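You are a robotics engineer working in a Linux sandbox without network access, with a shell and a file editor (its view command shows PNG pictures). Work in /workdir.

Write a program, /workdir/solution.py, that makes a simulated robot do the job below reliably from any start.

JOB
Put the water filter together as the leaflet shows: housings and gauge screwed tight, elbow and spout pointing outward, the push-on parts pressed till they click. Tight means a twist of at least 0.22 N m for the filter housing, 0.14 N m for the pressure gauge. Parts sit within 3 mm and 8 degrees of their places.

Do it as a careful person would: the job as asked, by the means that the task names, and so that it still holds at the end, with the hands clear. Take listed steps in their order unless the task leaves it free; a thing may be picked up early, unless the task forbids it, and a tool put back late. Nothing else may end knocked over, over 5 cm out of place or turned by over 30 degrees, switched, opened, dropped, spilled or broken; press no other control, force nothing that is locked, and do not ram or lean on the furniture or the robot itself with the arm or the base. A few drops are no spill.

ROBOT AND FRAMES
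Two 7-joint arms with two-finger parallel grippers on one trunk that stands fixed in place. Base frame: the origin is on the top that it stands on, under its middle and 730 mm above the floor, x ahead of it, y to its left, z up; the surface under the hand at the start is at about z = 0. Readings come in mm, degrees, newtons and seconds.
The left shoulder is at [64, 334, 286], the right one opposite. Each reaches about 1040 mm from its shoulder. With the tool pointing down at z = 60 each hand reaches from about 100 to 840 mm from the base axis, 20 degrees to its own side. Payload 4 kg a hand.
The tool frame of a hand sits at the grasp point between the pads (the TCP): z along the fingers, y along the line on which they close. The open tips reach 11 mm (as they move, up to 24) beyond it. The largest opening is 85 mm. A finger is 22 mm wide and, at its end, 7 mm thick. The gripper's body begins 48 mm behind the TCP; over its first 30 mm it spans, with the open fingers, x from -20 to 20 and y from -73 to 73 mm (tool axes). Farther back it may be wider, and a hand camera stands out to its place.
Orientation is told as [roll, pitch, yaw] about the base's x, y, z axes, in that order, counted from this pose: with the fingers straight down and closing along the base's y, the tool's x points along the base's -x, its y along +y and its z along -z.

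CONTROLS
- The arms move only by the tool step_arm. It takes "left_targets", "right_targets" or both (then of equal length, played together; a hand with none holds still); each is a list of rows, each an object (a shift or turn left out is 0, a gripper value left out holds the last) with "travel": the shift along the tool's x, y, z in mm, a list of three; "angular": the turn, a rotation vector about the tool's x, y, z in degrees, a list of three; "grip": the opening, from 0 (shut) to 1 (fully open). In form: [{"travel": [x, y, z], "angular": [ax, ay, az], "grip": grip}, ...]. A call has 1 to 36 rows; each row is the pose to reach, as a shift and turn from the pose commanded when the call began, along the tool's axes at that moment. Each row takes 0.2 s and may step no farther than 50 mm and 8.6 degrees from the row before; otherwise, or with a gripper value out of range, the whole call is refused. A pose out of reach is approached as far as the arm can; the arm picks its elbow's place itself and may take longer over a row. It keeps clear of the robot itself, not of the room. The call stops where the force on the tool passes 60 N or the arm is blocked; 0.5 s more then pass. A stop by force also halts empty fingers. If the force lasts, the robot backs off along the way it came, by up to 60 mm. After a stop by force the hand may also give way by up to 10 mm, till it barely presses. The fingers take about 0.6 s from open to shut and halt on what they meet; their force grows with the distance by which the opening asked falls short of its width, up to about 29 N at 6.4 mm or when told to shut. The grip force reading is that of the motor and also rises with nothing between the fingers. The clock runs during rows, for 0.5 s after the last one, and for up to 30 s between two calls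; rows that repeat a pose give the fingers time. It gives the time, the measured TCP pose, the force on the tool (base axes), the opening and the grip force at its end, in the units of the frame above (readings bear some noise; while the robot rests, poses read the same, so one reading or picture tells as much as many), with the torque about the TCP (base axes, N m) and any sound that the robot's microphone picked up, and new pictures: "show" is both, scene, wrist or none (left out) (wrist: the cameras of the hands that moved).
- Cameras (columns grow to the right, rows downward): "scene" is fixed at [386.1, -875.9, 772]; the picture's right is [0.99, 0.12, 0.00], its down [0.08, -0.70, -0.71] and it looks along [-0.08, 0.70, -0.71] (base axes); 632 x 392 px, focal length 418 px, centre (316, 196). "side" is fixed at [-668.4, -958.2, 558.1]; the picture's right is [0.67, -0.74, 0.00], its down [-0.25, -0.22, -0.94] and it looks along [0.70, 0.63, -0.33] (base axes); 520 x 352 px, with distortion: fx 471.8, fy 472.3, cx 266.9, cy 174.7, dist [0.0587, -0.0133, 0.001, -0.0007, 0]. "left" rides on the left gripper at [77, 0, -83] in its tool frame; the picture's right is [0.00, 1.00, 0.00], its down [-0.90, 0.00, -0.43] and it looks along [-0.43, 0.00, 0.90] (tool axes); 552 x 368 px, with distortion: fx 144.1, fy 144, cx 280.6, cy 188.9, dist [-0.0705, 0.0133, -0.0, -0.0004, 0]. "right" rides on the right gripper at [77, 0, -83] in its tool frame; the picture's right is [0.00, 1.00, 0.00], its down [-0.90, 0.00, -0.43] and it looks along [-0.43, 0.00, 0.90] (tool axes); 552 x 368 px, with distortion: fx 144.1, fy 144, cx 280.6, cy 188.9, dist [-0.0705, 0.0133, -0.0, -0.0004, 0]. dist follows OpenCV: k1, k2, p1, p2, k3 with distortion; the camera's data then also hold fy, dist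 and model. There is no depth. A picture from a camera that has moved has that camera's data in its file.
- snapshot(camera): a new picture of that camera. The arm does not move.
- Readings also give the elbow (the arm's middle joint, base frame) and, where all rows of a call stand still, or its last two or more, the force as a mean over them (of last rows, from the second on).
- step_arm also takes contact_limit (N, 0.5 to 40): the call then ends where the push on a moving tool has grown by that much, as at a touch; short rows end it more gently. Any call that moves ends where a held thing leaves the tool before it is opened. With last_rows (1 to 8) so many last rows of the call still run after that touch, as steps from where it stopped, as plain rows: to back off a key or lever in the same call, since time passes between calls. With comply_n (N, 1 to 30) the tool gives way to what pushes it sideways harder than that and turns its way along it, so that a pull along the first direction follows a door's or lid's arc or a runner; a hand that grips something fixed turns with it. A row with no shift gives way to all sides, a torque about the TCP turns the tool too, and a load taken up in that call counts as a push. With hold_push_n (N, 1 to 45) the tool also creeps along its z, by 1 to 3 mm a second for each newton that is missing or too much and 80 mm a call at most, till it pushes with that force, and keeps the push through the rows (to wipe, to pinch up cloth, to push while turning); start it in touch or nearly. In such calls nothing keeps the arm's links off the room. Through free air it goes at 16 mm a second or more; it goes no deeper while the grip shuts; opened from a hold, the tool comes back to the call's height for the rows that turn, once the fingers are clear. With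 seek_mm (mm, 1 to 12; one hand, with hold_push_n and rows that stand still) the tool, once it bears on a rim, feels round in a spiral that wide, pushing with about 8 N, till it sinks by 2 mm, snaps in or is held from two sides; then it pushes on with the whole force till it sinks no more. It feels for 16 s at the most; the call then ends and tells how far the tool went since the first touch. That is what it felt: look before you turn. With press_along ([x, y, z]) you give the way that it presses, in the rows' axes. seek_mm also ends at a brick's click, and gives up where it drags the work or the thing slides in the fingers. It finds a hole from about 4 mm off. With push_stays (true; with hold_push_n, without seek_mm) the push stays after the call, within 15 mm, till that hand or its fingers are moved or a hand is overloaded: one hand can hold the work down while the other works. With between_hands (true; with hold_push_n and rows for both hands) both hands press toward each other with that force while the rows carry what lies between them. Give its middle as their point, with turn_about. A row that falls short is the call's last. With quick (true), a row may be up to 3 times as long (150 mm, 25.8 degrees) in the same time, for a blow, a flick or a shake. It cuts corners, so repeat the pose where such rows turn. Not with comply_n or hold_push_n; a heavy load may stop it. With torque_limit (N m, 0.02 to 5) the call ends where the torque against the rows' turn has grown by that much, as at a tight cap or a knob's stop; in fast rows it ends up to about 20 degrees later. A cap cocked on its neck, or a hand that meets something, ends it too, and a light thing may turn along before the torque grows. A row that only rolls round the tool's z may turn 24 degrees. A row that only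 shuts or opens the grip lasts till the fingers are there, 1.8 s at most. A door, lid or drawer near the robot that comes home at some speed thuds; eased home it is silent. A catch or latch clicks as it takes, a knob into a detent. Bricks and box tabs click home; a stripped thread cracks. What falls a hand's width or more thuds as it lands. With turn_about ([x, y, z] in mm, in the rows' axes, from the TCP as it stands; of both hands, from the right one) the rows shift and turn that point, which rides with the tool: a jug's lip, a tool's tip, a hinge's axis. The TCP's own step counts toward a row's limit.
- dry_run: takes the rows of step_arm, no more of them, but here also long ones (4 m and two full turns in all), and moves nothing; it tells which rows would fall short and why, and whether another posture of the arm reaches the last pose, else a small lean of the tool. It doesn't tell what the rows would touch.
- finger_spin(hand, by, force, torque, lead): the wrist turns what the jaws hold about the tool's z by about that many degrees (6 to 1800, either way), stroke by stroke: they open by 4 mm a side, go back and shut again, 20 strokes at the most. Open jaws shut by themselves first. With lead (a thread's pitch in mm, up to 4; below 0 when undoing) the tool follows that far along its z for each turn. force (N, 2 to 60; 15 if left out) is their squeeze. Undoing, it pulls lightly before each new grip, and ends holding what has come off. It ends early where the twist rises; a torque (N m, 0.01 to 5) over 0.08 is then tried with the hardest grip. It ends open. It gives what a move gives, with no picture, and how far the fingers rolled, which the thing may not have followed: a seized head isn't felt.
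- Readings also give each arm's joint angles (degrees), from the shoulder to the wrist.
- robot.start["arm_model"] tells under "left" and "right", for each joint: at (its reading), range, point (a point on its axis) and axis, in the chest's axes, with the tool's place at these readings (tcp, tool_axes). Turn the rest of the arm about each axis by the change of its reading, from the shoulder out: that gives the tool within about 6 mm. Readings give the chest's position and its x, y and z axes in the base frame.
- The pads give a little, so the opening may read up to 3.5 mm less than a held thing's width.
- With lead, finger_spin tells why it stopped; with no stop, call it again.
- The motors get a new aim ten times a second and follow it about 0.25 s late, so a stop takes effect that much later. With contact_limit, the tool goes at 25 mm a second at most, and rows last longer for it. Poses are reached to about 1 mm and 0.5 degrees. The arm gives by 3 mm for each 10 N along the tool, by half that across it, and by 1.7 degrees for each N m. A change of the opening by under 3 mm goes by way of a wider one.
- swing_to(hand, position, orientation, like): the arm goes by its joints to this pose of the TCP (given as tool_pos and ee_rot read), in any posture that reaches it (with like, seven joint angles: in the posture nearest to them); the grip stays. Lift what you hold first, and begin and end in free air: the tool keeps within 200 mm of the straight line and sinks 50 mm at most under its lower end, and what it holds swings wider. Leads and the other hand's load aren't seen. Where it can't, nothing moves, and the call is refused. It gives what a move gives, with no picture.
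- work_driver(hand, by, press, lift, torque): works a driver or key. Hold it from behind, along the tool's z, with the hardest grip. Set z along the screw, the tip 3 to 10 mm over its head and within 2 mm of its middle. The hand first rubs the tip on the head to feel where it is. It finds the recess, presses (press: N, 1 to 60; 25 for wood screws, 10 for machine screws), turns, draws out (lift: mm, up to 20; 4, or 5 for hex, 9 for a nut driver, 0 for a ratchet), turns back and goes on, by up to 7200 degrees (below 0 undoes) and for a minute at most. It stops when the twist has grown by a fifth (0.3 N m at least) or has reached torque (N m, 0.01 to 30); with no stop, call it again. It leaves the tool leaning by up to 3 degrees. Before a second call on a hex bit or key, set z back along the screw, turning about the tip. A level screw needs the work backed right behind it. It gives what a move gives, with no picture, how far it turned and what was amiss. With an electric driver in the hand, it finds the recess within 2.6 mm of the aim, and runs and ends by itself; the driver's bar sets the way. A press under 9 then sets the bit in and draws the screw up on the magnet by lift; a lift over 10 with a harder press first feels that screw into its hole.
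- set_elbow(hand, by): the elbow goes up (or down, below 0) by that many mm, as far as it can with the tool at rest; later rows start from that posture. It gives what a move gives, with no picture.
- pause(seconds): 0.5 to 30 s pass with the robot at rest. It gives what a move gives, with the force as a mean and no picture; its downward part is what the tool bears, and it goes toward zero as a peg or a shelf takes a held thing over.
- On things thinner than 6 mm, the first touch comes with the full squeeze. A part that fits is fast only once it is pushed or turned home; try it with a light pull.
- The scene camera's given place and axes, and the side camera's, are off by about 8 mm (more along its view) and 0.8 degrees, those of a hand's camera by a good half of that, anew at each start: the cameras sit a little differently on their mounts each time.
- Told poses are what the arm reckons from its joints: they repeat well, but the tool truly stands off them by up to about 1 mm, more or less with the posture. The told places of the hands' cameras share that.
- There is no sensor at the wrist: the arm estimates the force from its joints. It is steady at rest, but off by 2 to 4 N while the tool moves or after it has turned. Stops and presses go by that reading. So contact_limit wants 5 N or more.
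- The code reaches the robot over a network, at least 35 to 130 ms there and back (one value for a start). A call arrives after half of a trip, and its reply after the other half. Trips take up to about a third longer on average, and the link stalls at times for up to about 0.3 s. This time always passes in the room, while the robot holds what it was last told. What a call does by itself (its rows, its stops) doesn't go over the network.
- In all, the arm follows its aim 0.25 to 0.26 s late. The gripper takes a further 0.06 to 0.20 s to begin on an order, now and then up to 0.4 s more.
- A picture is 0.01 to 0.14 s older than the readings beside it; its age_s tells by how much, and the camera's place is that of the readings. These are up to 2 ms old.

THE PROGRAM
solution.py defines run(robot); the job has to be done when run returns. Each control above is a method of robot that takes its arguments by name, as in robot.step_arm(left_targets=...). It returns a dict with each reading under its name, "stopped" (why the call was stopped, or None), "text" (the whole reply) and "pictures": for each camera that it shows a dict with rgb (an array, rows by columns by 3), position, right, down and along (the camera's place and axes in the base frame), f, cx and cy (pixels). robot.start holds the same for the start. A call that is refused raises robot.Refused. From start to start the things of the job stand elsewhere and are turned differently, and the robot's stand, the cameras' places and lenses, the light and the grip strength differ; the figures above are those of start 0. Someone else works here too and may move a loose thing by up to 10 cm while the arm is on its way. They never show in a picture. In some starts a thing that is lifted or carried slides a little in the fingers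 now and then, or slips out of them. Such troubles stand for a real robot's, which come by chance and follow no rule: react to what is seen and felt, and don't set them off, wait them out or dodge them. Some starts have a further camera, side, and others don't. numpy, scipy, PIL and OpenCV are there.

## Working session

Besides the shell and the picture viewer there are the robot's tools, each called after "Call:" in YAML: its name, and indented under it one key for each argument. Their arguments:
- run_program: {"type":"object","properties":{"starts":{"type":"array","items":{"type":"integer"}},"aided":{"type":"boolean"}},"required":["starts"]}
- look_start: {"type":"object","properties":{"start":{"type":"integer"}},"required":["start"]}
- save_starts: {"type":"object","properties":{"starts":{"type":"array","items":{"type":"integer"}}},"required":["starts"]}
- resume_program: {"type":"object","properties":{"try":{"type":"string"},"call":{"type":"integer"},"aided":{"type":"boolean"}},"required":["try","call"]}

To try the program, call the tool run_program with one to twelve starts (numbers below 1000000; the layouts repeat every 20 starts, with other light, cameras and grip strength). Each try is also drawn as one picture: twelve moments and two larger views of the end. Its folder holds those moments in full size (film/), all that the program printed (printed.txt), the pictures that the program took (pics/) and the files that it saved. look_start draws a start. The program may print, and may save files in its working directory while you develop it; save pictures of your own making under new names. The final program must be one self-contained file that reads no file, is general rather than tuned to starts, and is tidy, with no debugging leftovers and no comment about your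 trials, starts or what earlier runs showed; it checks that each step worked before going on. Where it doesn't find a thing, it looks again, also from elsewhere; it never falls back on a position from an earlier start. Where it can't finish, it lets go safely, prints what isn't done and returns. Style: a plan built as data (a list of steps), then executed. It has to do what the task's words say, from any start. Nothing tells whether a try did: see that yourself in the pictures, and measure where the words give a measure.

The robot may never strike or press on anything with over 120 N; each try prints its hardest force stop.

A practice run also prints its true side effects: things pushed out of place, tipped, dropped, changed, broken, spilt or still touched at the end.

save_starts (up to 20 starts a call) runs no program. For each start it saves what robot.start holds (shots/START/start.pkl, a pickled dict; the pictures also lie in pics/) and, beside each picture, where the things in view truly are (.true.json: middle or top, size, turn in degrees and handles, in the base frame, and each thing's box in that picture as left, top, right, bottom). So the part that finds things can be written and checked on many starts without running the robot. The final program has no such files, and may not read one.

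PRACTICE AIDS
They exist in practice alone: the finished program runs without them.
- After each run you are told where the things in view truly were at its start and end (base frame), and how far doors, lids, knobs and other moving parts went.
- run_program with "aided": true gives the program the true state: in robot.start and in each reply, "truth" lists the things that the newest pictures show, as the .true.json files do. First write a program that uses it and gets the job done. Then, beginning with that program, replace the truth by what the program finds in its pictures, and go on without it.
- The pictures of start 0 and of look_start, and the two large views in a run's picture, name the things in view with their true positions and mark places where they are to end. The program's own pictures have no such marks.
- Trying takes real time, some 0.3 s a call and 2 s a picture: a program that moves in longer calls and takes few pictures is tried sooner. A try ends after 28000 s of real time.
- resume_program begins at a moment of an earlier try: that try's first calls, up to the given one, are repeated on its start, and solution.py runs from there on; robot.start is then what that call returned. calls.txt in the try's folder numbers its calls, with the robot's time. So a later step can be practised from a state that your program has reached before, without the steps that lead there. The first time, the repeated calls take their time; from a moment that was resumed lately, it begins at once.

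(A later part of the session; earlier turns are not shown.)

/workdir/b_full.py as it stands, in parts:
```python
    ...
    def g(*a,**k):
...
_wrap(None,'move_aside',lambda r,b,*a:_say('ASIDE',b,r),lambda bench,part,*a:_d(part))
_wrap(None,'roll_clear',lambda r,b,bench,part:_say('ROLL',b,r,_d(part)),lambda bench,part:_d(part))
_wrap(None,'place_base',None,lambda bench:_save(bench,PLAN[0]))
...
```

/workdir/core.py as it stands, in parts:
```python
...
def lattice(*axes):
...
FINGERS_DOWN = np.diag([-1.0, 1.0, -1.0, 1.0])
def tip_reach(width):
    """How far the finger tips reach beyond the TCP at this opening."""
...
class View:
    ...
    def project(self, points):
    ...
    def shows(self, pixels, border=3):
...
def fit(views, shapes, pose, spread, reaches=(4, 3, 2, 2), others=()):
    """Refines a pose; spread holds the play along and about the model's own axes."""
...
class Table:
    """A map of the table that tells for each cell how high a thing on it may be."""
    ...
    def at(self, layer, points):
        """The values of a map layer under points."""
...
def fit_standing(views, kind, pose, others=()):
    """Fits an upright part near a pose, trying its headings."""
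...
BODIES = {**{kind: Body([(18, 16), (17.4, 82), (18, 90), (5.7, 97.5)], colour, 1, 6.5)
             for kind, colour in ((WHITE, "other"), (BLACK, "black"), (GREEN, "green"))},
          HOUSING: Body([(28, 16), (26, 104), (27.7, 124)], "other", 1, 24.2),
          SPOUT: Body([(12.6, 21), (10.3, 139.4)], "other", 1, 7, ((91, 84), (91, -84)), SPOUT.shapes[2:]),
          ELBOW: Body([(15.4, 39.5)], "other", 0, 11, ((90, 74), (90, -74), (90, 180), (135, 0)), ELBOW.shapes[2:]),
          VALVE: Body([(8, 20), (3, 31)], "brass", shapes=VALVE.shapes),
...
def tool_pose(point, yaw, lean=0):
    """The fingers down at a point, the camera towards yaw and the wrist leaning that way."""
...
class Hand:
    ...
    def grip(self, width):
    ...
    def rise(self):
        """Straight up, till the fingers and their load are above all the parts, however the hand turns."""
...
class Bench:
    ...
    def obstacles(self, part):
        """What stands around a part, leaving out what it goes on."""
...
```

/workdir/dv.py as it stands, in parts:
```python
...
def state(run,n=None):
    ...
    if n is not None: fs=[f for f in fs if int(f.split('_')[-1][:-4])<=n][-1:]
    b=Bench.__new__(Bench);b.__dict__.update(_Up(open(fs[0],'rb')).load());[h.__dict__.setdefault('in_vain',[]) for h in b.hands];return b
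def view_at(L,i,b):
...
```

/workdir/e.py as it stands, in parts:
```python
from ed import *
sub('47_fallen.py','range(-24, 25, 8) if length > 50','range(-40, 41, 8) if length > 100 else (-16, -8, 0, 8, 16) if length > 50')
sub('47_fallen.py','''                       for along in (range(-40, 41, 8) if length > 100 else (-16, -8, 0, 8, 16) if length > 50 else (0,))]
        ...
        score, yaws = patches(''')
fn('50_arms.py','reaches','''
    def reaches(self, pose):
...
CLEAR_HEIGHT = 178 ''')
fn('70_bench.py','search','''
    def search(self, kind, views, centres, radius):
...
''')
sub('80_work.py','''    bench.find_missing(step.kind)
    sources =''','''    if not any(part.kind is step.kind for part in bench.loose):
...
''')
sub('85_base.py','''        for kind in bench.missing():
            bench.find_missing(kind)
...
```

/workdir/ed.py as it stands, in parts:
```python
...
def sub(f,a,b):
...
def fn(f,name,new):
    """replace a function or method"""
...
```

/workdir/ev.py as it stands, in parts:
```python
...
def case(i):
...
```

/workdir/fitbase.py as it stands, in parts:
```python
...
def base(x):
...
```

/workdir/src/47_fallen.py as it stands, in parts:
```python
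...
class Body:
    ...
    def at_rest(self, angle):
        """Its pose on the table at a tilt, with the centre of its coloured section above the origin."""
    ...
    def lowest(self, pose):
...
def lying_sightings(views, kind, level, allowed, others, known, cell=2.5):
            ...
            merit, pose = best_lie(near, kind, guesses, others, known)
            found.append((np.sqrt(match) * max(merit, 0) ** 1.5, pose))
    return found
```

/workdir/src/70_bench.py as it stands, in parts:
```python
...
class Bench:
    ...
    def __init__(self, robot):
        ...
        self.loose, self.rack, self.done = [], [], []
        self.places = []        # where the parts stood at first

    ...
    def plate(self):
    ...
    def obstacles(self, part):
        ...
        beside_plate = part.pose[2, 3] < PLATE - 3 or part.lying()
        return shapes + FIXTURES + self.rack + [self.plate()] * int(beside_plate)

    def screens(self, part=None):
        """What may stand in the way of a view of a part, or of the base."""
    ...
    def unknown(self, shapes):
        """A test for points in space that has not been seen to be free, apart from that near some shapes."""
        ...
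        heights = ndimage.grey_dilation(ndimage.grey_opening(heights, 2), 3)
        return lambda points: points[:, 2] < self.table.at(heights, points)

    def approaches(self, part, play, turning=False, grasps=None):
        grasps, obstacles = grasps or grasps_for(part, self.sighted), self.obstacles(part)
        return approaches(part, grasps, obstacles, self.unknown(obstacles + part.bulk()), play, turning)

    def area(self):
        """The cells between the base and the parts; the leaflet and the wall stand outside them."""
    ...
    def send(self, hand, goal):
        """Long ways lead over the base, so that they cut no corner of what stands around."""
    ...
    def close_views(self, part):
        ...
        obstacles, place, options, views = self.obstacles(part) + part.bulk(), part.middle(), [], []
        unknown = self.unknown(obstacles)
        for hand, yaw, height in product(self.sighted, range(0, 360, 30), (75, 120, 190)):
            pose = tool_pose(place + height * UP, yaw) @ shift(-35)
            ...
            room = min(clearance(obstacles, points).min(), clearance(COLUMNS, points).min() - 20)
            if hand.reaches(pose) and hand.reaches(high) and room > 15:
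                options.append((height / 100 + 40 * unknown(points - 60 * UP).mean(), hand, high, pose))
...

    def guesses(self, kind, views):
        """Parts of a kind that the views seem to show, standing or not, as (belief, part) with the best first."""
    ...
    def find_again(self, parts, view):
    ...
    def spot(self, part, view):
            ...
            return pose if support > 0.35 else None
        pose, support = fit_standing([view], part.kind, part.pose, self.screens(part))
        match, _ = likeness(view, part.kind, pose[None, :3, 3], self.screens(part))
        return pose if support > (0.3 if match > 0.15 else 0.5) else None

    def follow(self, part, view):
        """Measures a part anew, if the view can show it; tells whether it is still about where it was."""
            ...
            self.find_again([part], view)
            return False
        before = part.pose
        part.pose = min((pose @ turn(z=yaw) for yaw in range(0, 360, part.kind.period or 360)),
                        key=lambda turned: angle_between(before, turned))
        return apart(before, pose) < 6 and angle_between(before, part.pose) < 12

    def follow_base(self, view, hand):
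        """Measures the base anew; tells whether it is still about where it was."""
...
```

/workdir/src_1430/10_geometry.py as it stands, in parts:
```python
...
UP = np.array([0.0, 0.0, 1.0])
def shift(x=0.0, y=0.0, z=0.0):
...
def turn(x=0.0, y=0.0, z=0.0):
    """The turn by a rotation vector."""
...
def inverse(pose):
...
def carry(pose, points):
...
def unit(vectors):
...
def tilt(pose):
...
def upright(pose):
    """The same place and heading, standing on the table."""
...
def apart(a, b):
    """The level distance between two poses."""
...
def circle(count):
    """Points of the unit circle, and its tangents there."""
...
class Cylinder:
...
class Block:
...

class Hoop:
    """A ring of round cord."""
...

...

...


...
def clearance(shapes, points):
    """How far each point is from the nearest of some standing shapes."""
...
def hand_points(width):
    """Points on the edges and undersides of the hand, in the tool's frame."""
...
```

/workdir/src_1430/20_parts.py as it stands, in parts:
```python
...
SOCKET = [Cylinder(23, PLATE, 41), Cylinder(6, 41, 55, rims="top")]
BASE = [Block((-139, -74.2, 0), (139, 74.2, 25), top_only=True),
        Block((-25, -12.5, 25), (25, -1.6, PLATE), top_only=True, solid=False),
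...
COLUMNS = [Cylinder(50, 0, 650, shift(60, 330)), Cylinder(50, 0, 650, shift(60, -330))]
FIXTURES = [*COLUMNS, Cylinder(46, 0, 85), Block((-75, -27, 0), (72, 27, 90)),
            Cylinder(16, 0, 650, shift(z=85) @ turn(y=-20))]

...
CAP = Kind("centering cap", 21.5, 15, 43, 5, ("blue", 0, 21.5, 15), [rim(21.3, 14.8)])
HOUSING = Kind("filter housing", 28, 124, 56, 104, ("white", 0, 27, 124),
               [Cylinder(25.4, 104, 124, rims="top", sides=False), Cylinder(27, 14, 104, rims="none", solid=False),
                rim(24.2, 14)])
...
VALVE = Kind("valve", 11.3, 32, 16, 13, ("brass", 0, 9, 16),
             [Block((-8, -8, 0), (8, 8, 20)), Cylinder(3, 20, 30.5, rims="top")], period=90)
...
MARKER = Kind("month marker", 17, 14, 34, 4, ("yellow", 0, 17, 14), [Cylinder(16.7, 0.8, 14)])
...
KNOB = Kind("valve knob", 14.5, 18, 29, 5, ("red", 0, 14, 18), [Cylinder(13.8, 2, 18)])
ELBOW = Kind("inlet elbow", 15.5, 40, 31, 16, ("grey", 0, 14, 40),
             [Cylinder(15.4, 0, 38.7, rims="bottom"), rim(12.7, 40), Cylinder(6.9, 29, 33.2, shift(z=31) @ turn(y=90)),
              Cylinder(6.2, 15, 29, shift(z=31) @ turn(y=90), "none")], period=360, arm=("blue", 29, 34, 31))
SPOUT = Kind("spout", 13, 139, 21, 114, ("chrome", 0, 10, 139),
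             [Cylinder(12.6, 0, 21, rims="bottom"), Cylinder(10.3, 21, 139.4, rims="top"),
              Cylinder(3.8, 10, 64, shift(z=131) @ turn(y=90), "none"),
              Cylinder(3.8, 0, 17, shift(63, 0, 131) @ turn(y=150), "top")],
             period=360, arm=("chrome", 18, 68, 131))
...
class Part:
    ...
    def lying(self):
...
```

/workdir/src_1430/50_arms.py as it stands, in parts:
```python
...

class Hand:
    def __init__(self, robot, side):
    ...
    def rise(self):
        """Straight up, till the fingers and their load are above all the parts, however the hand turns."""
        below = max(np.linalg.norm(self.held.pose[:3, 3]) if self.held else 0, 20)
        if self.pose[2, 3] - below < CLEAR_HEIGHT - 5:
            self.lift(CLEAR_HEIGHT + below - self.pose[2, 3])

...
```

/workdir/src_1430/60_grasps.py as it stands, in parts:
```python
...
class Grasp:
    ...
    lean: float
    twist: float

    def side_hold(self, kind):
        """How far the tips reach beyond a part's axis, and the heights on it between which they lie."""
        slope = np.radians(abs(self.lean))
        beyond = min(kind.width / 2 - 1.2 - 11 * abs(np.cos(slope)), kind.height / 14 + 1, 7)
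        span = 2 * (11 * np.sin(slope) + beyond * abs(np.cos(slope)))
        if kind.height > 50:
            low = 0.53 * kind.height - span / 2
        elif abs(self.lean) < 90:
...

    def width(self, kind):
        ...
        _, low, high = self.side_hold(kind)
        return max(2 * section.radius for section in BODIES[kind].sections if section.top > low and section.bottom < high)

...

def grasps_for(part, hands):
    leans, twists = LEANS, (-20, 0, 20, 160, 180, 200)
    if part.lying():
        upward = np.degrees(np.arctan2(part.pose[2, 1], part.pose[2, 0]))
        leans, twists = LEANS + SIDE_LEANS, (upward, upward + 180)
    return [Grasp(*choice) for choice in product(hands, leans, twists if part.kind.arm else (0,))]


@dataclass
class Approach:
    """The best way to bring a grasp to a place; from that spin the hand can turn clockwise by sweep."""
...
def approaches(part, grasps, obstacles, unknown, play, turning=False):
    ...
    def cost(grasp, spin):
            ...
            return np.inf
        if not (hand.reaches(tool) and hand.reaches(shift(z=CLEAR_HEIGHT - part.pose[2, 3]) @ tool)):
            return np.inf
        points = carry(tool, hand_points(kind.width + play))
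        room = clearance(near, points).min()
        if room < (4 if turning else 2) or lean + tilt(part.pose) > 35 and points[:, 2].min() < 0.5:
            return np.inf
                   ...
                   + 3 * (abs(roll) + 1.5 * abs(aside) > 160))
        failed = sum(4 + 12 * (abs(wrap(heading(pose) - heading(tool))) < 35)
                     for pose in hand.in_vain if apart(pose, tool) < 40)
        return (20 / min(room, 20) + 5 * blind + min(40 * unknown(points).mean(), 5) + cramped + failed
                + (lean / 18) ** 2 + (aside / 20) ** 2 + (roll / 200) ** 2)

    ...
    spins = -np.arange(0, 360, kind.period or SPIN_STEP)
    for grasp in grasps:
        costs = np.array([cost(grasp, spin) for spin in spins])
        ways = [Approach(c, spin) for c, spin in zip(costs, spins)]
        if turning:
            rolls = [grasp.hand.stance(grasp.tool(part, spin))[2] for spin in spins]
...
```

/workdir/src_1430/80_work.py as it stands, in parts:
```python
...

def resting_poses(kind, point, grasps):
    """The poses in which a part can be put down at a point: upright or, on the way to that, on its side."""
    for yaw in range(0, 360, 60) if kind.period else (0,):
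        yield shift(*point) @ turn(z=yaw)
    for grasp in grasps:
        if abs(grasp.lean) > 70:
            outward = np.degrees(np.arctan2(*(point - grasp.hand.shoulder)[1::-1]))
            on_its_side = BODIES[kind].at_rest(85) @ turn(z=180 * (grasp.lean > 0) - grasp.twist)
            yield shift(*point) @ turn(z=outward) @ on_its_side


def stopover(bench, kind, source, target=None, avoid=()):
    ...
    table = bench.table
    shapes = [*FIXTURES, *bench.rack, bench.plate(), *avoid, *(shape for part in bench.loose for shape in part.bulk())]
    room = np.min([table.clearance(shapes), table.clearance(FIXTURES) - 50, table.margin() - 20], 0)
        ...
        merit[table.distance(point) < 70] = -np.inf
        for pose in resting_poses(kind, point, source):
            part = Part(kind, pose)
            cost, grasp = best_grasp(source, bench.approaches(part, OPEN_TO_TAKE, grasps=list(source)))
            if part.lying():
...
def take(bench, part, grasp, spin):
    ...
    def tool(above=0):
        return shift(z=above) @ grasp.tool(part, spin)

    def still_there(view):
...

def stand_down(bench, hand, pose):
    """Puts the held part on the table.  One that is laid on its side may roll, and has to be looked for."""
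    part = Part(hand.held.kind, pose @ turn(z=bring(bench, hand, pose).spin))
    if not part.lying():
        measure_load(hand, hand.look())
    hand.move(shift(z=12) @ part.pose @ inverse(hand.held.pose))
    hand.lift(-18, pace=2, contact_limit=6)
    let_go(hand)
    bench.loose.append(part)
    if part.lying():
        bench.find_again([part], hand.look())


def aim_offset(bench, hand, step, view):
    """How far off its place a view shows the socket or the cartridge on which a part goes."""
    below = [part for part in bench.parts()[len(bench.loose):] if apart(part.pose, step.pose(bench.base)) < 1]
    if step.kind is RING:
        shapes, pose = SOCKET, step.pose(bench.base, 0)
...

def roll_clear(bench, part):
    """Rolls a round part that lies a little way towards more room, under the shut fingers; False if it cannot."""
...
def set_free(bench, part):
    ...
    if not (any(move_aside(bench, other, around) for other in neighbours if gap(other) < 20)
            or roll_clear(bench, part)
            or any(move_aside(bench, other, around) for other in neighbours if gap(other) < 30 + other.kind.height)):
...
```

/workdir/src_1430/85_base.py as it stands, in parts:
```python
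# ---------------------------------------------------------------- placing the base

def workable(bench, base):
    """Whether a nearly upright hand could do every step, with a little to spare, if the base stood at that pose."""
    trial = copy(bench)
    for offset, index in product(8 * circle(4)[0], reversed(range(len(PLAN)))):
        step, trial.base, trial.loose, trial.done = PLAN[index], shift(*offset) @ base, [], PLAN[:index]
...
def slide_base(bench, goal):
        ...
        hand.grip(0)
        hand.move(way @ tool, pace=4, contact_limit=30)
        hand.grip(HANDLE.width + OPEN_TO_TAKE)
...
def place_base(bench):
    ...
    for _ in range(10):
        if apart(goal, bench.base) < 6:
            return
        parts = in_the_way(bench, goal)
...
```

View /workdir/tmp/a.png

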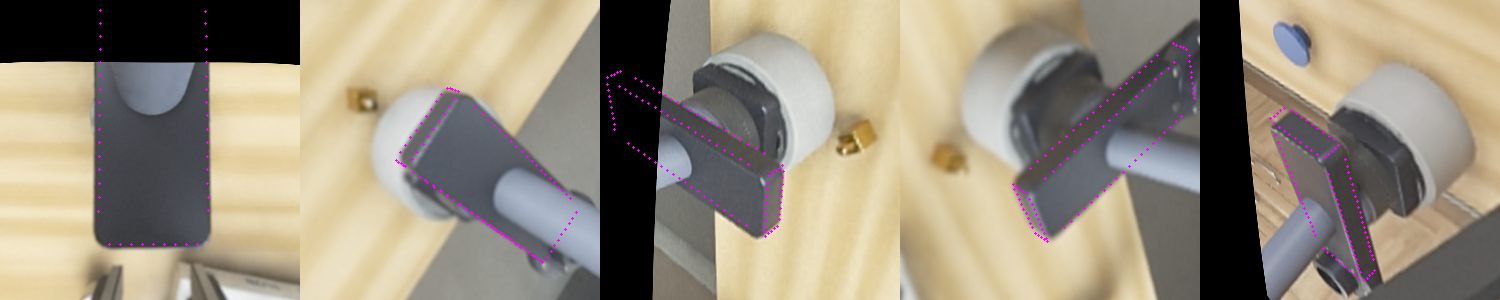

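```bash
cd /workdir && python3 - <<'EOF'
from ed import *
# base model, bracket
sub('20_parts.py','Block((-139, -74.2, 0), (139, 74.2, 25), top_only=True),','Block((-139.5, -74.7, 0.5), (139.5, 74.7, 25)),')
sub('10_geometry.py','class Hoop:','''class Ledge(Block):
    """A block with free room under it."""

    def gaps(self, points):
        aside, above = super().gaps(points)
        return aside, np.maximum(above, self.low[2] - points[:, 2])


class Hoop:''')
sub('20_parts.py','''FIXTURES = [*COLUMNS, Cylinder(46, 0, 85), Block((-75, -27, 0), (72, 27, 90)),
            Cylinder(16, 0, 650, shift(z=85) @ turn(y=-20))]''','''BRACKET = Ledge((-75, -27, 80), (72, 27, 108))
FIXTURES = [*COLUMNS, Cylinder(46, 0, 85), BRACKET, Cylinder(16, 0, 650, shift(z=85) @ turn(y=-20))]''')
sub('50_arms.py','class Hand:','''def way_out(tool):
    """The way from a pose for each mm of height: straight up or, beside the bracket, back along the fingers."""
    tucked = BRACKET.gaps(tool[None, :3, 3])[0][0] < 35 and tool[2, 2] < -0.5
    return tool[:3, 2] / tool[2, 2] if tucked else UP


class Hand:''')
sub('50_arms.py','''"""Straight up, till''','''"""Up, till''')
sub('50_arms.py','''            self.lift(CLEAR_HEIGHT + below - self.pose[2, 3])''','''            self.move(shift(*way_out(self.pose) * (CLEAR_HEIGHT + below - self.pose[2, 3])) @ self.pose)''')
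# grasps
sub('60_grasps.py','''    twist: float

''','''    twist: float
    level: float = 0.53     # where on its length a tall part is held from the side

''')
sub('60_grasps.py','kind.height / 14 + 1, 7)','14 if kind.height > 50 else kind.height / 14 + 1)')
sub('60_grasps.py','low = 0.53 * kind.height','low = self.level * kind.height')
sub('60_grasps.py','''        return max(2 * section.radius for section in BODIES[kind].sections if section.top > low and section.bottom < high)''','''        held = [section for section in BODIES[kind].sections if section.top > low and section.bottom < high]
        return max(2 * section.radius for section in held)''')
fn('60_grasps.py','grasps_for','''
def grasps_for(part, hands):
    leans, twists = LEANS, (-20, 0, 20, 160, 180, 200)
    if part.lying():
        upward = np.degrees(np.arctan2(part.pose[2, 1], part.pose[2, 0]))
        leans, twists = LEANS + SIDE_LEANS, (upward, upward + 180)
    twists = twists if part.kind.arm else (0,)
    off_centre = product(hands, SIDE_LEANS, twists, (0.3, 0.7) * int(part.lying() and part.kind.height > 50))
    return [Grasp(*choice) for choice in (*product(hands, leans, twists), *off_centre)]
''')
sub('60_grasps.py','''        if not (hand.reaches(tool) and hand.reaches(shift(z=CLEAR_HEIGHT - part.pose[2, 3]) @ tool)):
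            return np.inf
        points = carry(tool, hand_points(kind.width + play))
        room = clearance(near, points).min()
''','''        path = np.outer(np.linspace(0, CLEAR_HEIGHT - part.pose[2, 3], 10), way_out(tool))
        if not (hand.reaches(tool) and hand.reaches(shift(*path[-1]) @ tool)):
            return np.inf
        points = carry(tool, hand_points(kind.width + play))
        room = clearance(near, points).min()
        if room > 2 and np.linalg.norm(place) < 230:
            room = min(room, clearance([BRACKET], (points + path[:6, None]).reshape(-1, 3)).min())
''')
sub('60_grasps.py','''        failed = sum(''','''        if lean > 50:
            wrist = hand.shoulder + hand.wrist(tool) + 85 * circle(12)[0] - 60 * UP
            cramped += 40 * (unknown(wrist).any() or clearance(obstacles, wrist).min() < 1)
            cramped += max(380 - np.linalg.norm(hand.wrist(tool)), 0) / 2
        failed = sum(''')
sub('60_grasps.py','''(roll / 200) ** 2)''','''(roll / 200) ** 2 + 15 * abs(grasp.level - 0.5))''')
# taking, standing
sub('80_work.py','''        return shift(z=above) @ grasp.tool(part, spin)
''','''        on_part = grasp.tool(part, spin)
        return shift(*above * way_out(on_part)) @ on_part
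''')
sub('80_work.py','''        return False
    hand.check_at(tool())
''','''        return False
    if part.lying() and hand.pose[2, 3] > tool()[2, 3] + 8:
        fingers = carry(hand.pose, np.outer((1, -1), (0, hand.width / 2 + 12, 0)))
        outer = max(fingers, key=lambda finger: np.linalg.norm(finger - bench.base[:3, 3]))
        bench.felt.append(Cylinder(14, 0, hand.tips()[2] + 3, shift(*outer[:2])))
    hand.check_at(tool())
''')
fn('80_work.py','stand_down','''
def stand_down(bench, hand, pose):
    """Puts the held part on the table.  One that may roll, or may be the wrong way up, is looked at anew."""
    part = Part(hand.held.kind, pose @ turn(z=bring(bench, hand, pose).spin))
    if not part.lying():
        measure_load(hand, hand.look())
    tool = part.pose @ inverse(hand.held.pose)
    hand.move(shift(z=12) @ tool, pace=20 if hand.grasp.lean in SIDE_LEANS else 45)
    if np.linalg.norm((hand.pose - tool)[:3, 3] - 12 * UP) > 6:
        bench.felt.append(Cylinder(40, 0, 100, upright(pose)))
        raise Trouble(f"the {part.kind.name} cannot be put down here")
    hand.lift(-18, pace=2, contact_limit=6)
    let_go(hand)
    bench.loose.append(part)
    if part.lying() or hand.grasp.lean in SIDE_LEANS and part.kind in (CAP, MARKER, KNOB):
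        bench.find_again([part], hand.look())
''')
sub('70_bench.py','''        self.places = []        # where''','''        self.felt = []          # things that the hands have met unseen
        self.places = []        # where''')
sub('70_bench.py','shapes + FIXTURES + self.rack + [self.plate()]','shapes + FIXTURES + self.rack + self.felt + [self.plate()]')
sub('80_work.py','''    shapes = [*FIXTURES, *bench.rack, bench.plate(), *avoid, *(shape for part in bench.loose for shape in part.bulk())]''','''    shapes = [*bench.rack, *bench.felt, bench.plate(), *avoid, *(one for part in bench.loose for one in part.bulk())]''')
# looking
sub('70_bench.py','''        return lambda points: points[:, 2] < self.table.at(heights, points)''','''        return lambda points: np.minimum(points[:, 2], Table.UNKNOWN - 1) < self.table.at(heights, points)''')
sub('70_bench.py','''            if hand.reaches(pose) and hand.reaches(high) and room > 15:''','''            way = np.vstack([points, np.linspace(self.base[:3, 3], place, 60)]) + Table.UNKNOWN * UP
            if hand.reaches(pose) and hand.reaches(high) and room > 15 and not unknown(way).any():''')
sub('70_bench.py','''        pose, support = fit_standing([view], part.kind, part.pose, self.screens(part))
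''','''        arm = part.kind.arm and view.project(carry(part.pose, np.array([(part.kind.arm[2], 0, part.kind.arm[3])])))
        if part.kind.arm and not view.shows(arm).all():
            pose, support = fit([view], part.kind.shapes, part.pose, (4, 4, 0, 0, 0, 4), (3, 2, 2), self.screens(part))
        else:
            pose, support = fit_standing([view], part.kind, part.pose, self.screens(part))
''')
# sliding
sub('85_base.py','hand.move(way @ tool, pace=4, contact_limit=30)','hand.move(shift(*GIVE * unit(way[:3, 3])) @ way @ tool, pace=4, contact_limit=40)')
sub('85_base.py','''placing the base

''','''placing the base

GIVE = 9    # how far the base lags behind the hand that drags it


''')
sub('85_base.py','''        if apart(goal, bench.base) < 6:
''','''        if apart(goal, bench.base) < 7 or apart(goal, bench.base) < 20 and workable(bench, bench.base):
''')
EOF
sed -i "s/\[h.__dict__.setdefault('in_vain',\[\]) for h in b.hands\];/&b.__dict__.setdefault('felt',[]);/" dv.py; ./build.sh; python3 calls.py 034_start72 60-63 73-74 | cut -c1-130;python3 calls.py 034_start79 26-29 | cut -c1-130; cat > t21.py <<'EOF'
from ev import *
def show(b,k):
    t0=time.time();step=[s for s in PLAN if s.kind is k][-1];p,g,spin,st=choose(b,step)
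    print(k.name,p.middle().round(),g and (g.hand.side,g.lean,g.level,spin),None if st is None else (st[:3,3].round(),round(tilt(st))),'%.0fs'%(time.time()-t0))
    if st is not None:
        w=b.approaches(Part(k,st),16,grasps=[g])[g];T=g.tool(Part(k,st),w.spin);print('    cost %.0f span %.0f'%(w.cost,np.linalg.norm(g.hand.wrist(T))),np.round(g.hand.stance(T)))
if __name__=='__main__':
    show(state('034_start69',826),VALVE);show(state('034_start65',1093),ELBOW);show(state('034_start62',573),HOUSING);show(state('034_start63',523),HOUSING);show(state('034_start58',1357),SPOUT)
    for i in (5,34,47,9,49,21):
        c,b,k,V=case(i);at=np.array(c['t']['centre']);close=[v for v in V[1:] if np.linalg.norm((v.holder[:3,3]-at)[:2])<70][:3] or V[:4]
        p=b.guesses(k,close)[0][1];b.loose=[q for q in b.loose if q.kind is not k]+[p];show(b,k)
EOF
OMP_NUM_THREADS=1 python3 t21.py
```

```text
60 l step_  [276.4, 485.2, 50.4] [-0.1, 0.1, -138.8] F [-3.0, 1.9, 0.3] T 0.05 w 46.8  
61 l step_ cont=30 [389.2, 484.7, 48.2] [-0.5, -0.4, -139.0] F [-9.5, 3.7, -1.1] T -0.14 w 44.9  
62 l step_  [389.3, 484.7, 48.2] [-0.5, -0.4, -139.0] F [-0.1, 0.4, -0.8] T 0.02 w 61.6  
63 l step_  [394.0, 483.8, 201.4] [0.2, 0.2, -139.0] F [0.0, 0.5, 0.2] T -0.11 w 61.6  
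73 l step_  [385.9, 479.1, 49.0] [-0.5, -1.6, -143.4] F [0.6, -0.6, -0.9] T -0.03 w 62.4  
74 l step_  [390.8, 481.1, 200.1] [-0.1, 0.0, -143.4] F [0.0, -1.0, -1.2] T -0.01 w 62.4  
26 l step_ cont=10 [285.9, 180.3, 50.6] [0.2, 0.0, 140.0] F [-1.1, 0.0, 1.4] T 0.22 w 62.5  
27 l step_  [285.0, 179.6, 51.1] [0.3, 0.0, 140.1] F [-0.3, -0.4, 0.6] T 0.51 w 46.8  
28 l step_ cont=30 [292.9, 180.6, 50.6] [0.6, -0.8, 139.6] F [-16.7, -5.2, 2.4] T -0.04 w 46.8  
29 l step_  [293.0, 180.6, 50.6] [0.5, -0.8, 139.8] F [-1.6, 0.5, 0.3] T 0.08 w 62.5  
valve [79.  5. 16.] ('left', -30, 0.53, np.int64(-180)) (array([430., 110.,   0.]), 0) 8s
    cost 4 span 269 [-31. 268.   1. -30.   1.]
inlet elbow [ 49. -54.  15.] None None 1s
filter housing [  86. -259.   28.] None None 4s
filter housing [  -2. -459.   28.] ('right', 130, 0.53, np.int64(-180)) (array([291.,  88.,  28.]), 85) 19s
    cost 12 span 321 [ 61. 319. 180. -45.   0.]
spout [240. 655.  12.] ('left', -78, 0.53, np.int64(0)) (array([370.,  50.,   0.]), 0) 6s
    cost 27 span 637 [ -14.  620. -171.   75.  -37.]
filter housing [ 77. 108.  28.] ('right', 60, 0.53, np.int64(-200)) (array([290., -80.,   0.]), 0) 90s
    cost 14 span 566 [ 26. 562. -14.  57.  23.]
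filter housing [ 176. -199.   28.] ('right', -65, 0.53, np.int64(0)) (array([310., 390.,   0.]), 0) 79s
    cost 15 span 492 [ 77. 484.  -7. -64. -16.]
filter housing [281.  -7.  28.] ('right', -55, 0.53, np.int64(0)) (array([500., 120.,   0.]), 0) 117s
    cost 12 span 386 [ 36. 384.  14. -53.  19.]
white cartridge [374. 140.  35.] ('right', -55, 0.53, np.int64(-340)) (array([480., 180.,   0.]), 0) 126s
    cost 11 span 400 [ 51. 397.  -1. -55.  -1.]
white cartridge [279. 448.  31.] ('left', -65, 0.53, np.int64(-340)) (array([ 480., -190.,    0.]), 0) 50s
    cost 15 span 400 [-59. 388.   8. -64.  17.]
green cartridge [345. 639.  18.] ('left', 60, 0.53, np.int64(-180)) (array([290.,  80.,   0.]), 0) 29s
    cost 14 span 590 [-31. 586.  11.  58. -18.]
```

```bash
cd /workdir && cat > t22.py <<'EOF'
from t21 import *
def why(b,k):
    p=[p for p in b.loose if p.kind is k][0];obs=b.obstacles(p);R=[]
    for g in grasps_for(p,b.sighted):
        for spin in -np.arange(0,360,k.period or 10):
            T=g.tool(p,spin)
            if tilt(T@FINGERS_DOWN)>53: continue
            P=carry(T,hand_points(k.width+16));c=[clearance([o],P).min() for o in obs if apart(o.place,p.pose)<300]
            o=[o for o in obs if apart(o.place,p.pose)<300][np.argmin(c)]
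            R.append((round(min(c),1),-int((clearance([o],P)<2).sum()),g.hand.side,g.lean,g.level,int(spin),bool(g.hand.reaches(T)),round(P[:,2].min()),o.place[:2,3].round().tolist()))
    print(p.pose[:3,2],p.pose[:3,0]);[print(' ',r) for r in sorted(R,reverse=True)[:4]]
why(state('034_start65',1093),ELBOW);why(state('034_start62',600),HOUSING) if 0 else why(state('034_start62',573),HOUSING)
b=state('034_start58',1357);print(b.table.at(b.table.heights,lattice(range(640,860,10),[185],[0]).reshape(-1,3)))
L=log('034_start58');print(L[1370][2]['text'][-330:])
EOF
OMP_NUM_THREADS=1 python3 t22.py | sed 's/np.float64//g'
```

```text
[0.71 0.71 0.  ] [-0.68  0.68 -0.28]
  ((0.0), -245, 'right', -135, 0.53, 0, False, 6, [0.0, 0.0])
  ((0.0), -245, 'left', -135, 0.53, 0, True, 6, [0.0, 0.0])
  ((0.0), -268, 'right', 130, 0.53, 0, False, 7, [0.0, 0.0])
  ((0.0), -268, 'left', 130, 0.53, 0, True, 7, [0.0, 0.0])
[-0.96  0.28  0.  ] [-0.  0. -1.]
  ((0.0), -33, 'right', 78, 0.3, -130, True, -13, [60.0, -330.0])
  ((0.0), -33, 'right', -78, 0.3, -310, True, -13, [60.0, -330.0])
  ((0.0), -33, 'left', 78, 0.3, -130, True, -13, [60.0, -330.0])
  ((0.0), -33, 'left', -78, 0.3, -310, True, -13, [60.0, -330.0])
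[0. 0. 0. 0. 0. 0. 0. 0. 0. 0. 0. 0. 0. 0. 0. 0. 0. 0. 0. 0. 0. 0.]
.2, 703.0]
left joints allow a turn about the tool's z of: [100.0, -330.0]
the left forearm leant on something, up to 37 N
chest position: [0.1, 0.1, 285.7]
chest axes: [[1.0, 0.0, 0.0], [0.0, 1.0, 0.0], [0.0, 0.0, 1.0]]
stops so far: 1
stopped in row 4 (left hand): the arm was blocked; the commanded pose is now the measured one
```

```bash
cd /workdir && python3 - <<'EOF'
from ed import *
fn('80_work.py','resting_poses','''
def resting_poses(kind, point, grasps):
    """The poses in which a part can be put down at a point, upright or on its side, each with the grasps for it."""
    for yaw in range(0, 360, 60) if kind.period else (0,):
        yield shift(*point) @ turn(z=yaw), grasps
    for grasp in grasps:
        if abs(grasp.lean) > 70:
            outward = np.degrees(np.arctan2(*(point - grasp.hand.shoulder)[1::-1]))
            on_its_side = BODIES[kind].at_rest(87) @ turn(z=180 * (grasp.lean > 0) - grasp.twist)
            yield shift(*point) @ turn(z=outward) @ on_its_side, [grasp]
''')
sub('80_work.py','''        for pose in resting_poses(kind, point, source):''','''        for pose, grasps in resting_poses(kind, point, list(source)):''')
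sub('80_work.py','''OPEN_TO_TAKE, grasps=list(source)))''','''OPEN_TO_TAKE, grasps=grasps))''')
sub('60_grasps.py','''    for grasp in grasps:
        costs =''','''    for grasp in grasps:
        if part.lying() and found.get(Grasp(grasp.hand, grasp.lean, grasp.twist), Approach(99, 0)).cost < 20:
            continue
        costs =''')
fn('80_work.py','roll_clear','''
def shoves(bench, part):
    """Ways for the shut fingers to roll or push a part that lies towards more room.

    Each is (merit, hand, the tool's first pose, its travel, whether it rolls the part).
    """
    kind, obstacles = part.kind, bench.obstacles(part)
    core = np.array([shape.place[:3, 3] for shape in part.bulk()]) - kind.radius * UP
    bearing = np.degrees(np.arctan2(part.pose[1, 2], part.pose[0, 2]))
    for angle in range(0, 360, 45):
        way = turn(z=bearing + angle)[:3, 0]
        gain = min(clearance(obstacles, core + 20 * way)) - min(clearance(obstacles, core))
        rolls = angle % 180 == 90 and not kind.period and abs(tilt(part.pose) - 90) < 20
        start, travel = part.middle() + kind.radius * (0.9 * UP - 0.35 * way), 1.4 * kind.radius * way
        if not rolls:
            behind = kind.radius + abs(way @ part.pose[:3, 2]) * max(kind.height / 2 - kind.radius, 0) + 18
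            start, travel = part.middle() * (1, 1, 0) + (BODIES[kind].lowest(part.pose) + 3) * UP - behind * way, 45 * way
        for hand, yaw, lean in product(bench.sighted * int(gain > 2), range(0, 360, 45), (0, 20, -20, 35, -35)):
            tool = tool_pose(start + abs(lean) / 5.3 * UP, bearing + angle + yaw, lean) @ shift(z=-tip_reach(0))
            path = np.array([0 * UP, travel, *np.outer((30, 60, 90, 170), way_out(tool))])
            if all(hand.reaches(shift(*offset) @ tool) for offset in path):
                room = min(clearance(obstacles, np.vstack(carry(tool, hand_points(0)) + path[:, None])))
                merit = gain + min(room, 10) + 6 * (yaw % 180 == 0) - abs(lean) / 6 - abs(hand.stance(tool)[2]) / 90
                if room > 1.5:
                    yield merit, hand, tool, travel, rolls


def shove(bench, part):
    """Moves a part that lies a little way with the shut fingers; returns False if there is no way to."""
    options = list(shoves(bench, part)) if part.lying() else []
    if not options:
        return False
    _, hand, tool, travel, rolls = max(options, key=lambda option: option[0])
    bench.send(hand, shift(*170 * way_out(tool)) @ tool)
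    if bench.follow(part, hand.look()):
        hand.move(shift(*(8 if rolls else 45) * way_out(tool)) @ tool, pace=25, width=0)
        hand.move(shift(z=-5 * rolls) @ tool, pace=2, contact_limit=6)
        if rolls:
            hand.move(shift(*travel) @ hand.pose, pace=2, hold_push_n=6, press_along=(-hand.pose[2, :3]).tolist())
        else:
            hand.move(shift(*travel) @ hand.pose, pace=3, contact_limit=10)
        hand.move(shift(*10 * way_out(hand.pose)) @ hand.pose, pace=2)
        hand.rise()
        hand.grip(85)
        bench.find_again([part], hand.look())
    return True
''')
sub('80_work.py','or roll_clear(bench, part)','or shove(bench, part)')
fn('70_bench.py','unknown','''
    def unknown(self, shapes, fringe=130):
        """A test for points in space that has not been seen to be free, apart from that near some shapes.

        Wooden things pass for the table, so nothing beyond a fringe round the work counts as seen.
        """
        heights = self.table.heights * (self.table.clearance(shapes + [self.plate()]) > 20)
        heights = ndimage.grey_dilation(ndimage.grey_opening(heights, 2), 3)
        heights[ndimage.distance_transform_edt(~self.area()) * Table.CELL > fringe] = Table.UNKNOWN
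        return lambda points: np.minimum(points[:, 2], Table.UNKNOWN - 1) < self.table.at(heights, points)
''')
sub('70_bench.py','unknown = self.unknown(obstacles)\n','unknown = self.unknown(obstacles, 220)\n')
sub('47_fallen.py','np.sqrt(match) * max(merit, 0) ** 1.5','np.sqrt(match) * max(merit, 0) ** 1.25')
EOF
sed -i "s/'roll_clear'/'shove'/" b_full.py; ./build.sh; cat >> t21.py <<'EOF'
    for r,n,k in ((65,1093,ELBOW),(62,573,HOUSING)):
        b=state('034_start%d'%r,n);p=[p for p in b.loose if p.kind is k][0];O=list(shoves(b,p));o=O and max(O,key=lambda o:o[0]);print(len(O),o and (o[0],o[1].side,o[2][:3,3],o[2][:3,2],o[3],o[4]))
EOF
OMP_NUM_THREADS=1 python3 t21.py & OMP_NUM_THREADS=1 python3 ev.py 2 3 6 7 8 12 13 17 18 23 28 30 32 35 36 40 48 > tmp/o.txt; wait; cat tmp/o.txt
```

```text
valve [79.  5. 16.] ('left', -30, 0.53, np.int64(-180)) (array([430., 110.,   0.]), 0) 11s
    cost 4 span 269 [-31. 268.   1. -30.   1.]
inlet elbow [ 49. -54.  15.] None None 1s
filter housing [  86. -259.   28.] None None 6s
filter housing [  -2. -459.   28.] ('right', 130, 0.53, np.int64(-180)) (array([291.,  88.,  28.]), 87) 12s
    cost 11 span 328 [ 61. 327. 180. -43.   0.]
spout [240. 655.  12.] ('left', -65, 0.3, np.int64(0)) (array([520., 160.,   0.]), 0) 8s
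    cost 30 span 518 [  14.  507. -131.   37.  -58.]
filter housing [ 77. 108.  28.] ('right', 60, 0.53, np.int64(-200)) (array([170., -50.,   0.]), 0) 53s
    cost 16 span 546 [ 50. 542. -10.  58.  17.]
filter housing [ 176. -199.   28.] ('right', -65, 0.53, np.int64(0)) (array([310., 390.,   0.]), 0) 52s
    cost 15 span 492 [ 77. 484.  -7. -64. -16.]
filter housing [281.  -7.  28.] ('right', -65, 0.53, np.int64(0)) (array([520., 520.,   0.]), 0) 17s
    cost 16 span 706 [ 54. 701.  12. -63.  23.]
white cartridge [374. 140.  35.] ('right', -55, 0.53, np.int64(-340)) (array([480., 180.,   0.]), 0) 27s
    cost 11 span 400 [ 51. 397.  -1. -55.  -1.]
white cartridge [279. 448.  31.] ('left', -65, 0.53, np.int64(-340)) (array([ 480., -190.,    0.]), 0) 24s
    cost 15 span 400 [-59. 388.   8. -64.  17.]
green cartridge [345. 639.  18.] ('left', 60, 0.53, np.int64(-180)) (array([340.,  30.,   0.]), 0) 24s
    cost 16 span 550 [-17. 545.  28.  50. -39.]
0 []
4 (np.float64(17.820829382003055), 'right', array([  86.67, -254.9 ,   79.69]), array([-0.16, -0.55, -0.82]), array([10.85, 37.67,  0.  ]), np.True_)
2 marker | 0.44(172, 28, 7, 180) 0.20(178, 17, 17, 90) || 3 0.54(172, 28, 7, 180) 0.10(175, 16, 17, 90) [3s]
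3 elbow | *0.50(e8 t90) *0.35(e20 t135) *0.35(e9 t90) || 3 *0.59(e9 t90) *0.42(e9 t90) *0.41(e7 t90) [31s]
6 knob | 0.11(99, -246, 9, 0) || 2 0.46(88, -258, 14, 90) 0.36(87, -262, 9, 0) [4s]
7 elbow | *0.49(e8 t90) *0.38(e8 t90) *0.36(e11 t135) || 3 *0.64(e8 t90) *0.58(e9 t90) *0.46(e8 t90) [40s]
8 spout | 0.27(439, 490, 11, 91) 0.25(451, 495, 70, 0) 0.24(436, 489, 11, 91) || 3 0.62(438, 492, 11, 91) 0.36(438, 492, 11, 91) [15s]
12 screen | *0.60(e1 t90) 0.25(418, 47, 12, 0) 0.23(428, -12, 12, 0) || 3 *0.68(e1 t90) 0.18(478, -13, 12, 0) 0.14(459, -31, 12, 0) [11s]
13 marker | 0.49(205, -112, 7, 180) 0.23(192, -114, 17, 90) 0.23(214, -114, 17, 90) || 3 0.55(204, -112, 7, 180) 0.15(215, -113, 17, 90) 0.15(194, -113, 17, 90) [4s]
17 knob | 0.23(267, -689, 9, 0) 0.17(274, -672, 9, 0) || 3 0.53(270, -685, 14, 90) 0.32(269, -683, 9, 0) [4s]
18 spout | 0.35(208, 449, 12, 91) 0.26(225, 443, 70, 0) 0.21(208, 449, 12, 91) || 3 0.49(208, 449, 11, 91) 0.23(208, 449, 11, 91) [32s]
23 screen | 0.35(-18, -40, 7, 90) 0.30(356, 100, 7, 90) 0.25(343, 87, 7, 90) || 4 0.21(283, 123, 12, 0) 0.18(366, 118, 12, 0) 0.18(359, 138, 12, 0) [14s]
28 gauge | 0.10(467, -83, 18, 90) || 3 *0.15(e4 t90) [29s]
30 cap | *0.65(e1 t0) *0.64(e6 t50) || 3 *0.83(e1 t0) *0.54(e1 t4) [3s]
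32 marker | 0.60(211, -574, 7, 0) 0.39(212, -578, 17, 90) || 3 0.67(211, -574, 7, 0) 0.24(207, -576, 17, 90) [3s]
35 gauge | 0.54(2, -161, 14, 0) 0.49(3, -162, 18, 40) 0.45(0, -158, 14, 180) || 3 0.54(2, -161, 14, 0) 0.45(0, -165, 18, 40) 0.34(3, -162, 18, 90) [21s]
36 knob | 0.58(491, -192, 9, 0) 0.40(491, -193, 14, 90) || 3 0.70(491, -192, 9, 0) 0.26(491, -192, 14, 90) [3s]
40 elbow | *0.58(e9 t90) *0.37(e9 t90) *0.29(e9 t90) || 3 *0.46(e8 t90) *0.40(e9 t90) *0.30(e9 t90) [66s]
48 spout | 0.52(133, 919, 11, 91) 0.23(164, 913, 70, 0) 0.23(132, 918, 11, 91) || 3 0.65(133, 920, 11, 91) 0.23(132, 920, 11, 91) 0.19(-80, 989, 12, 91) [38s]
```

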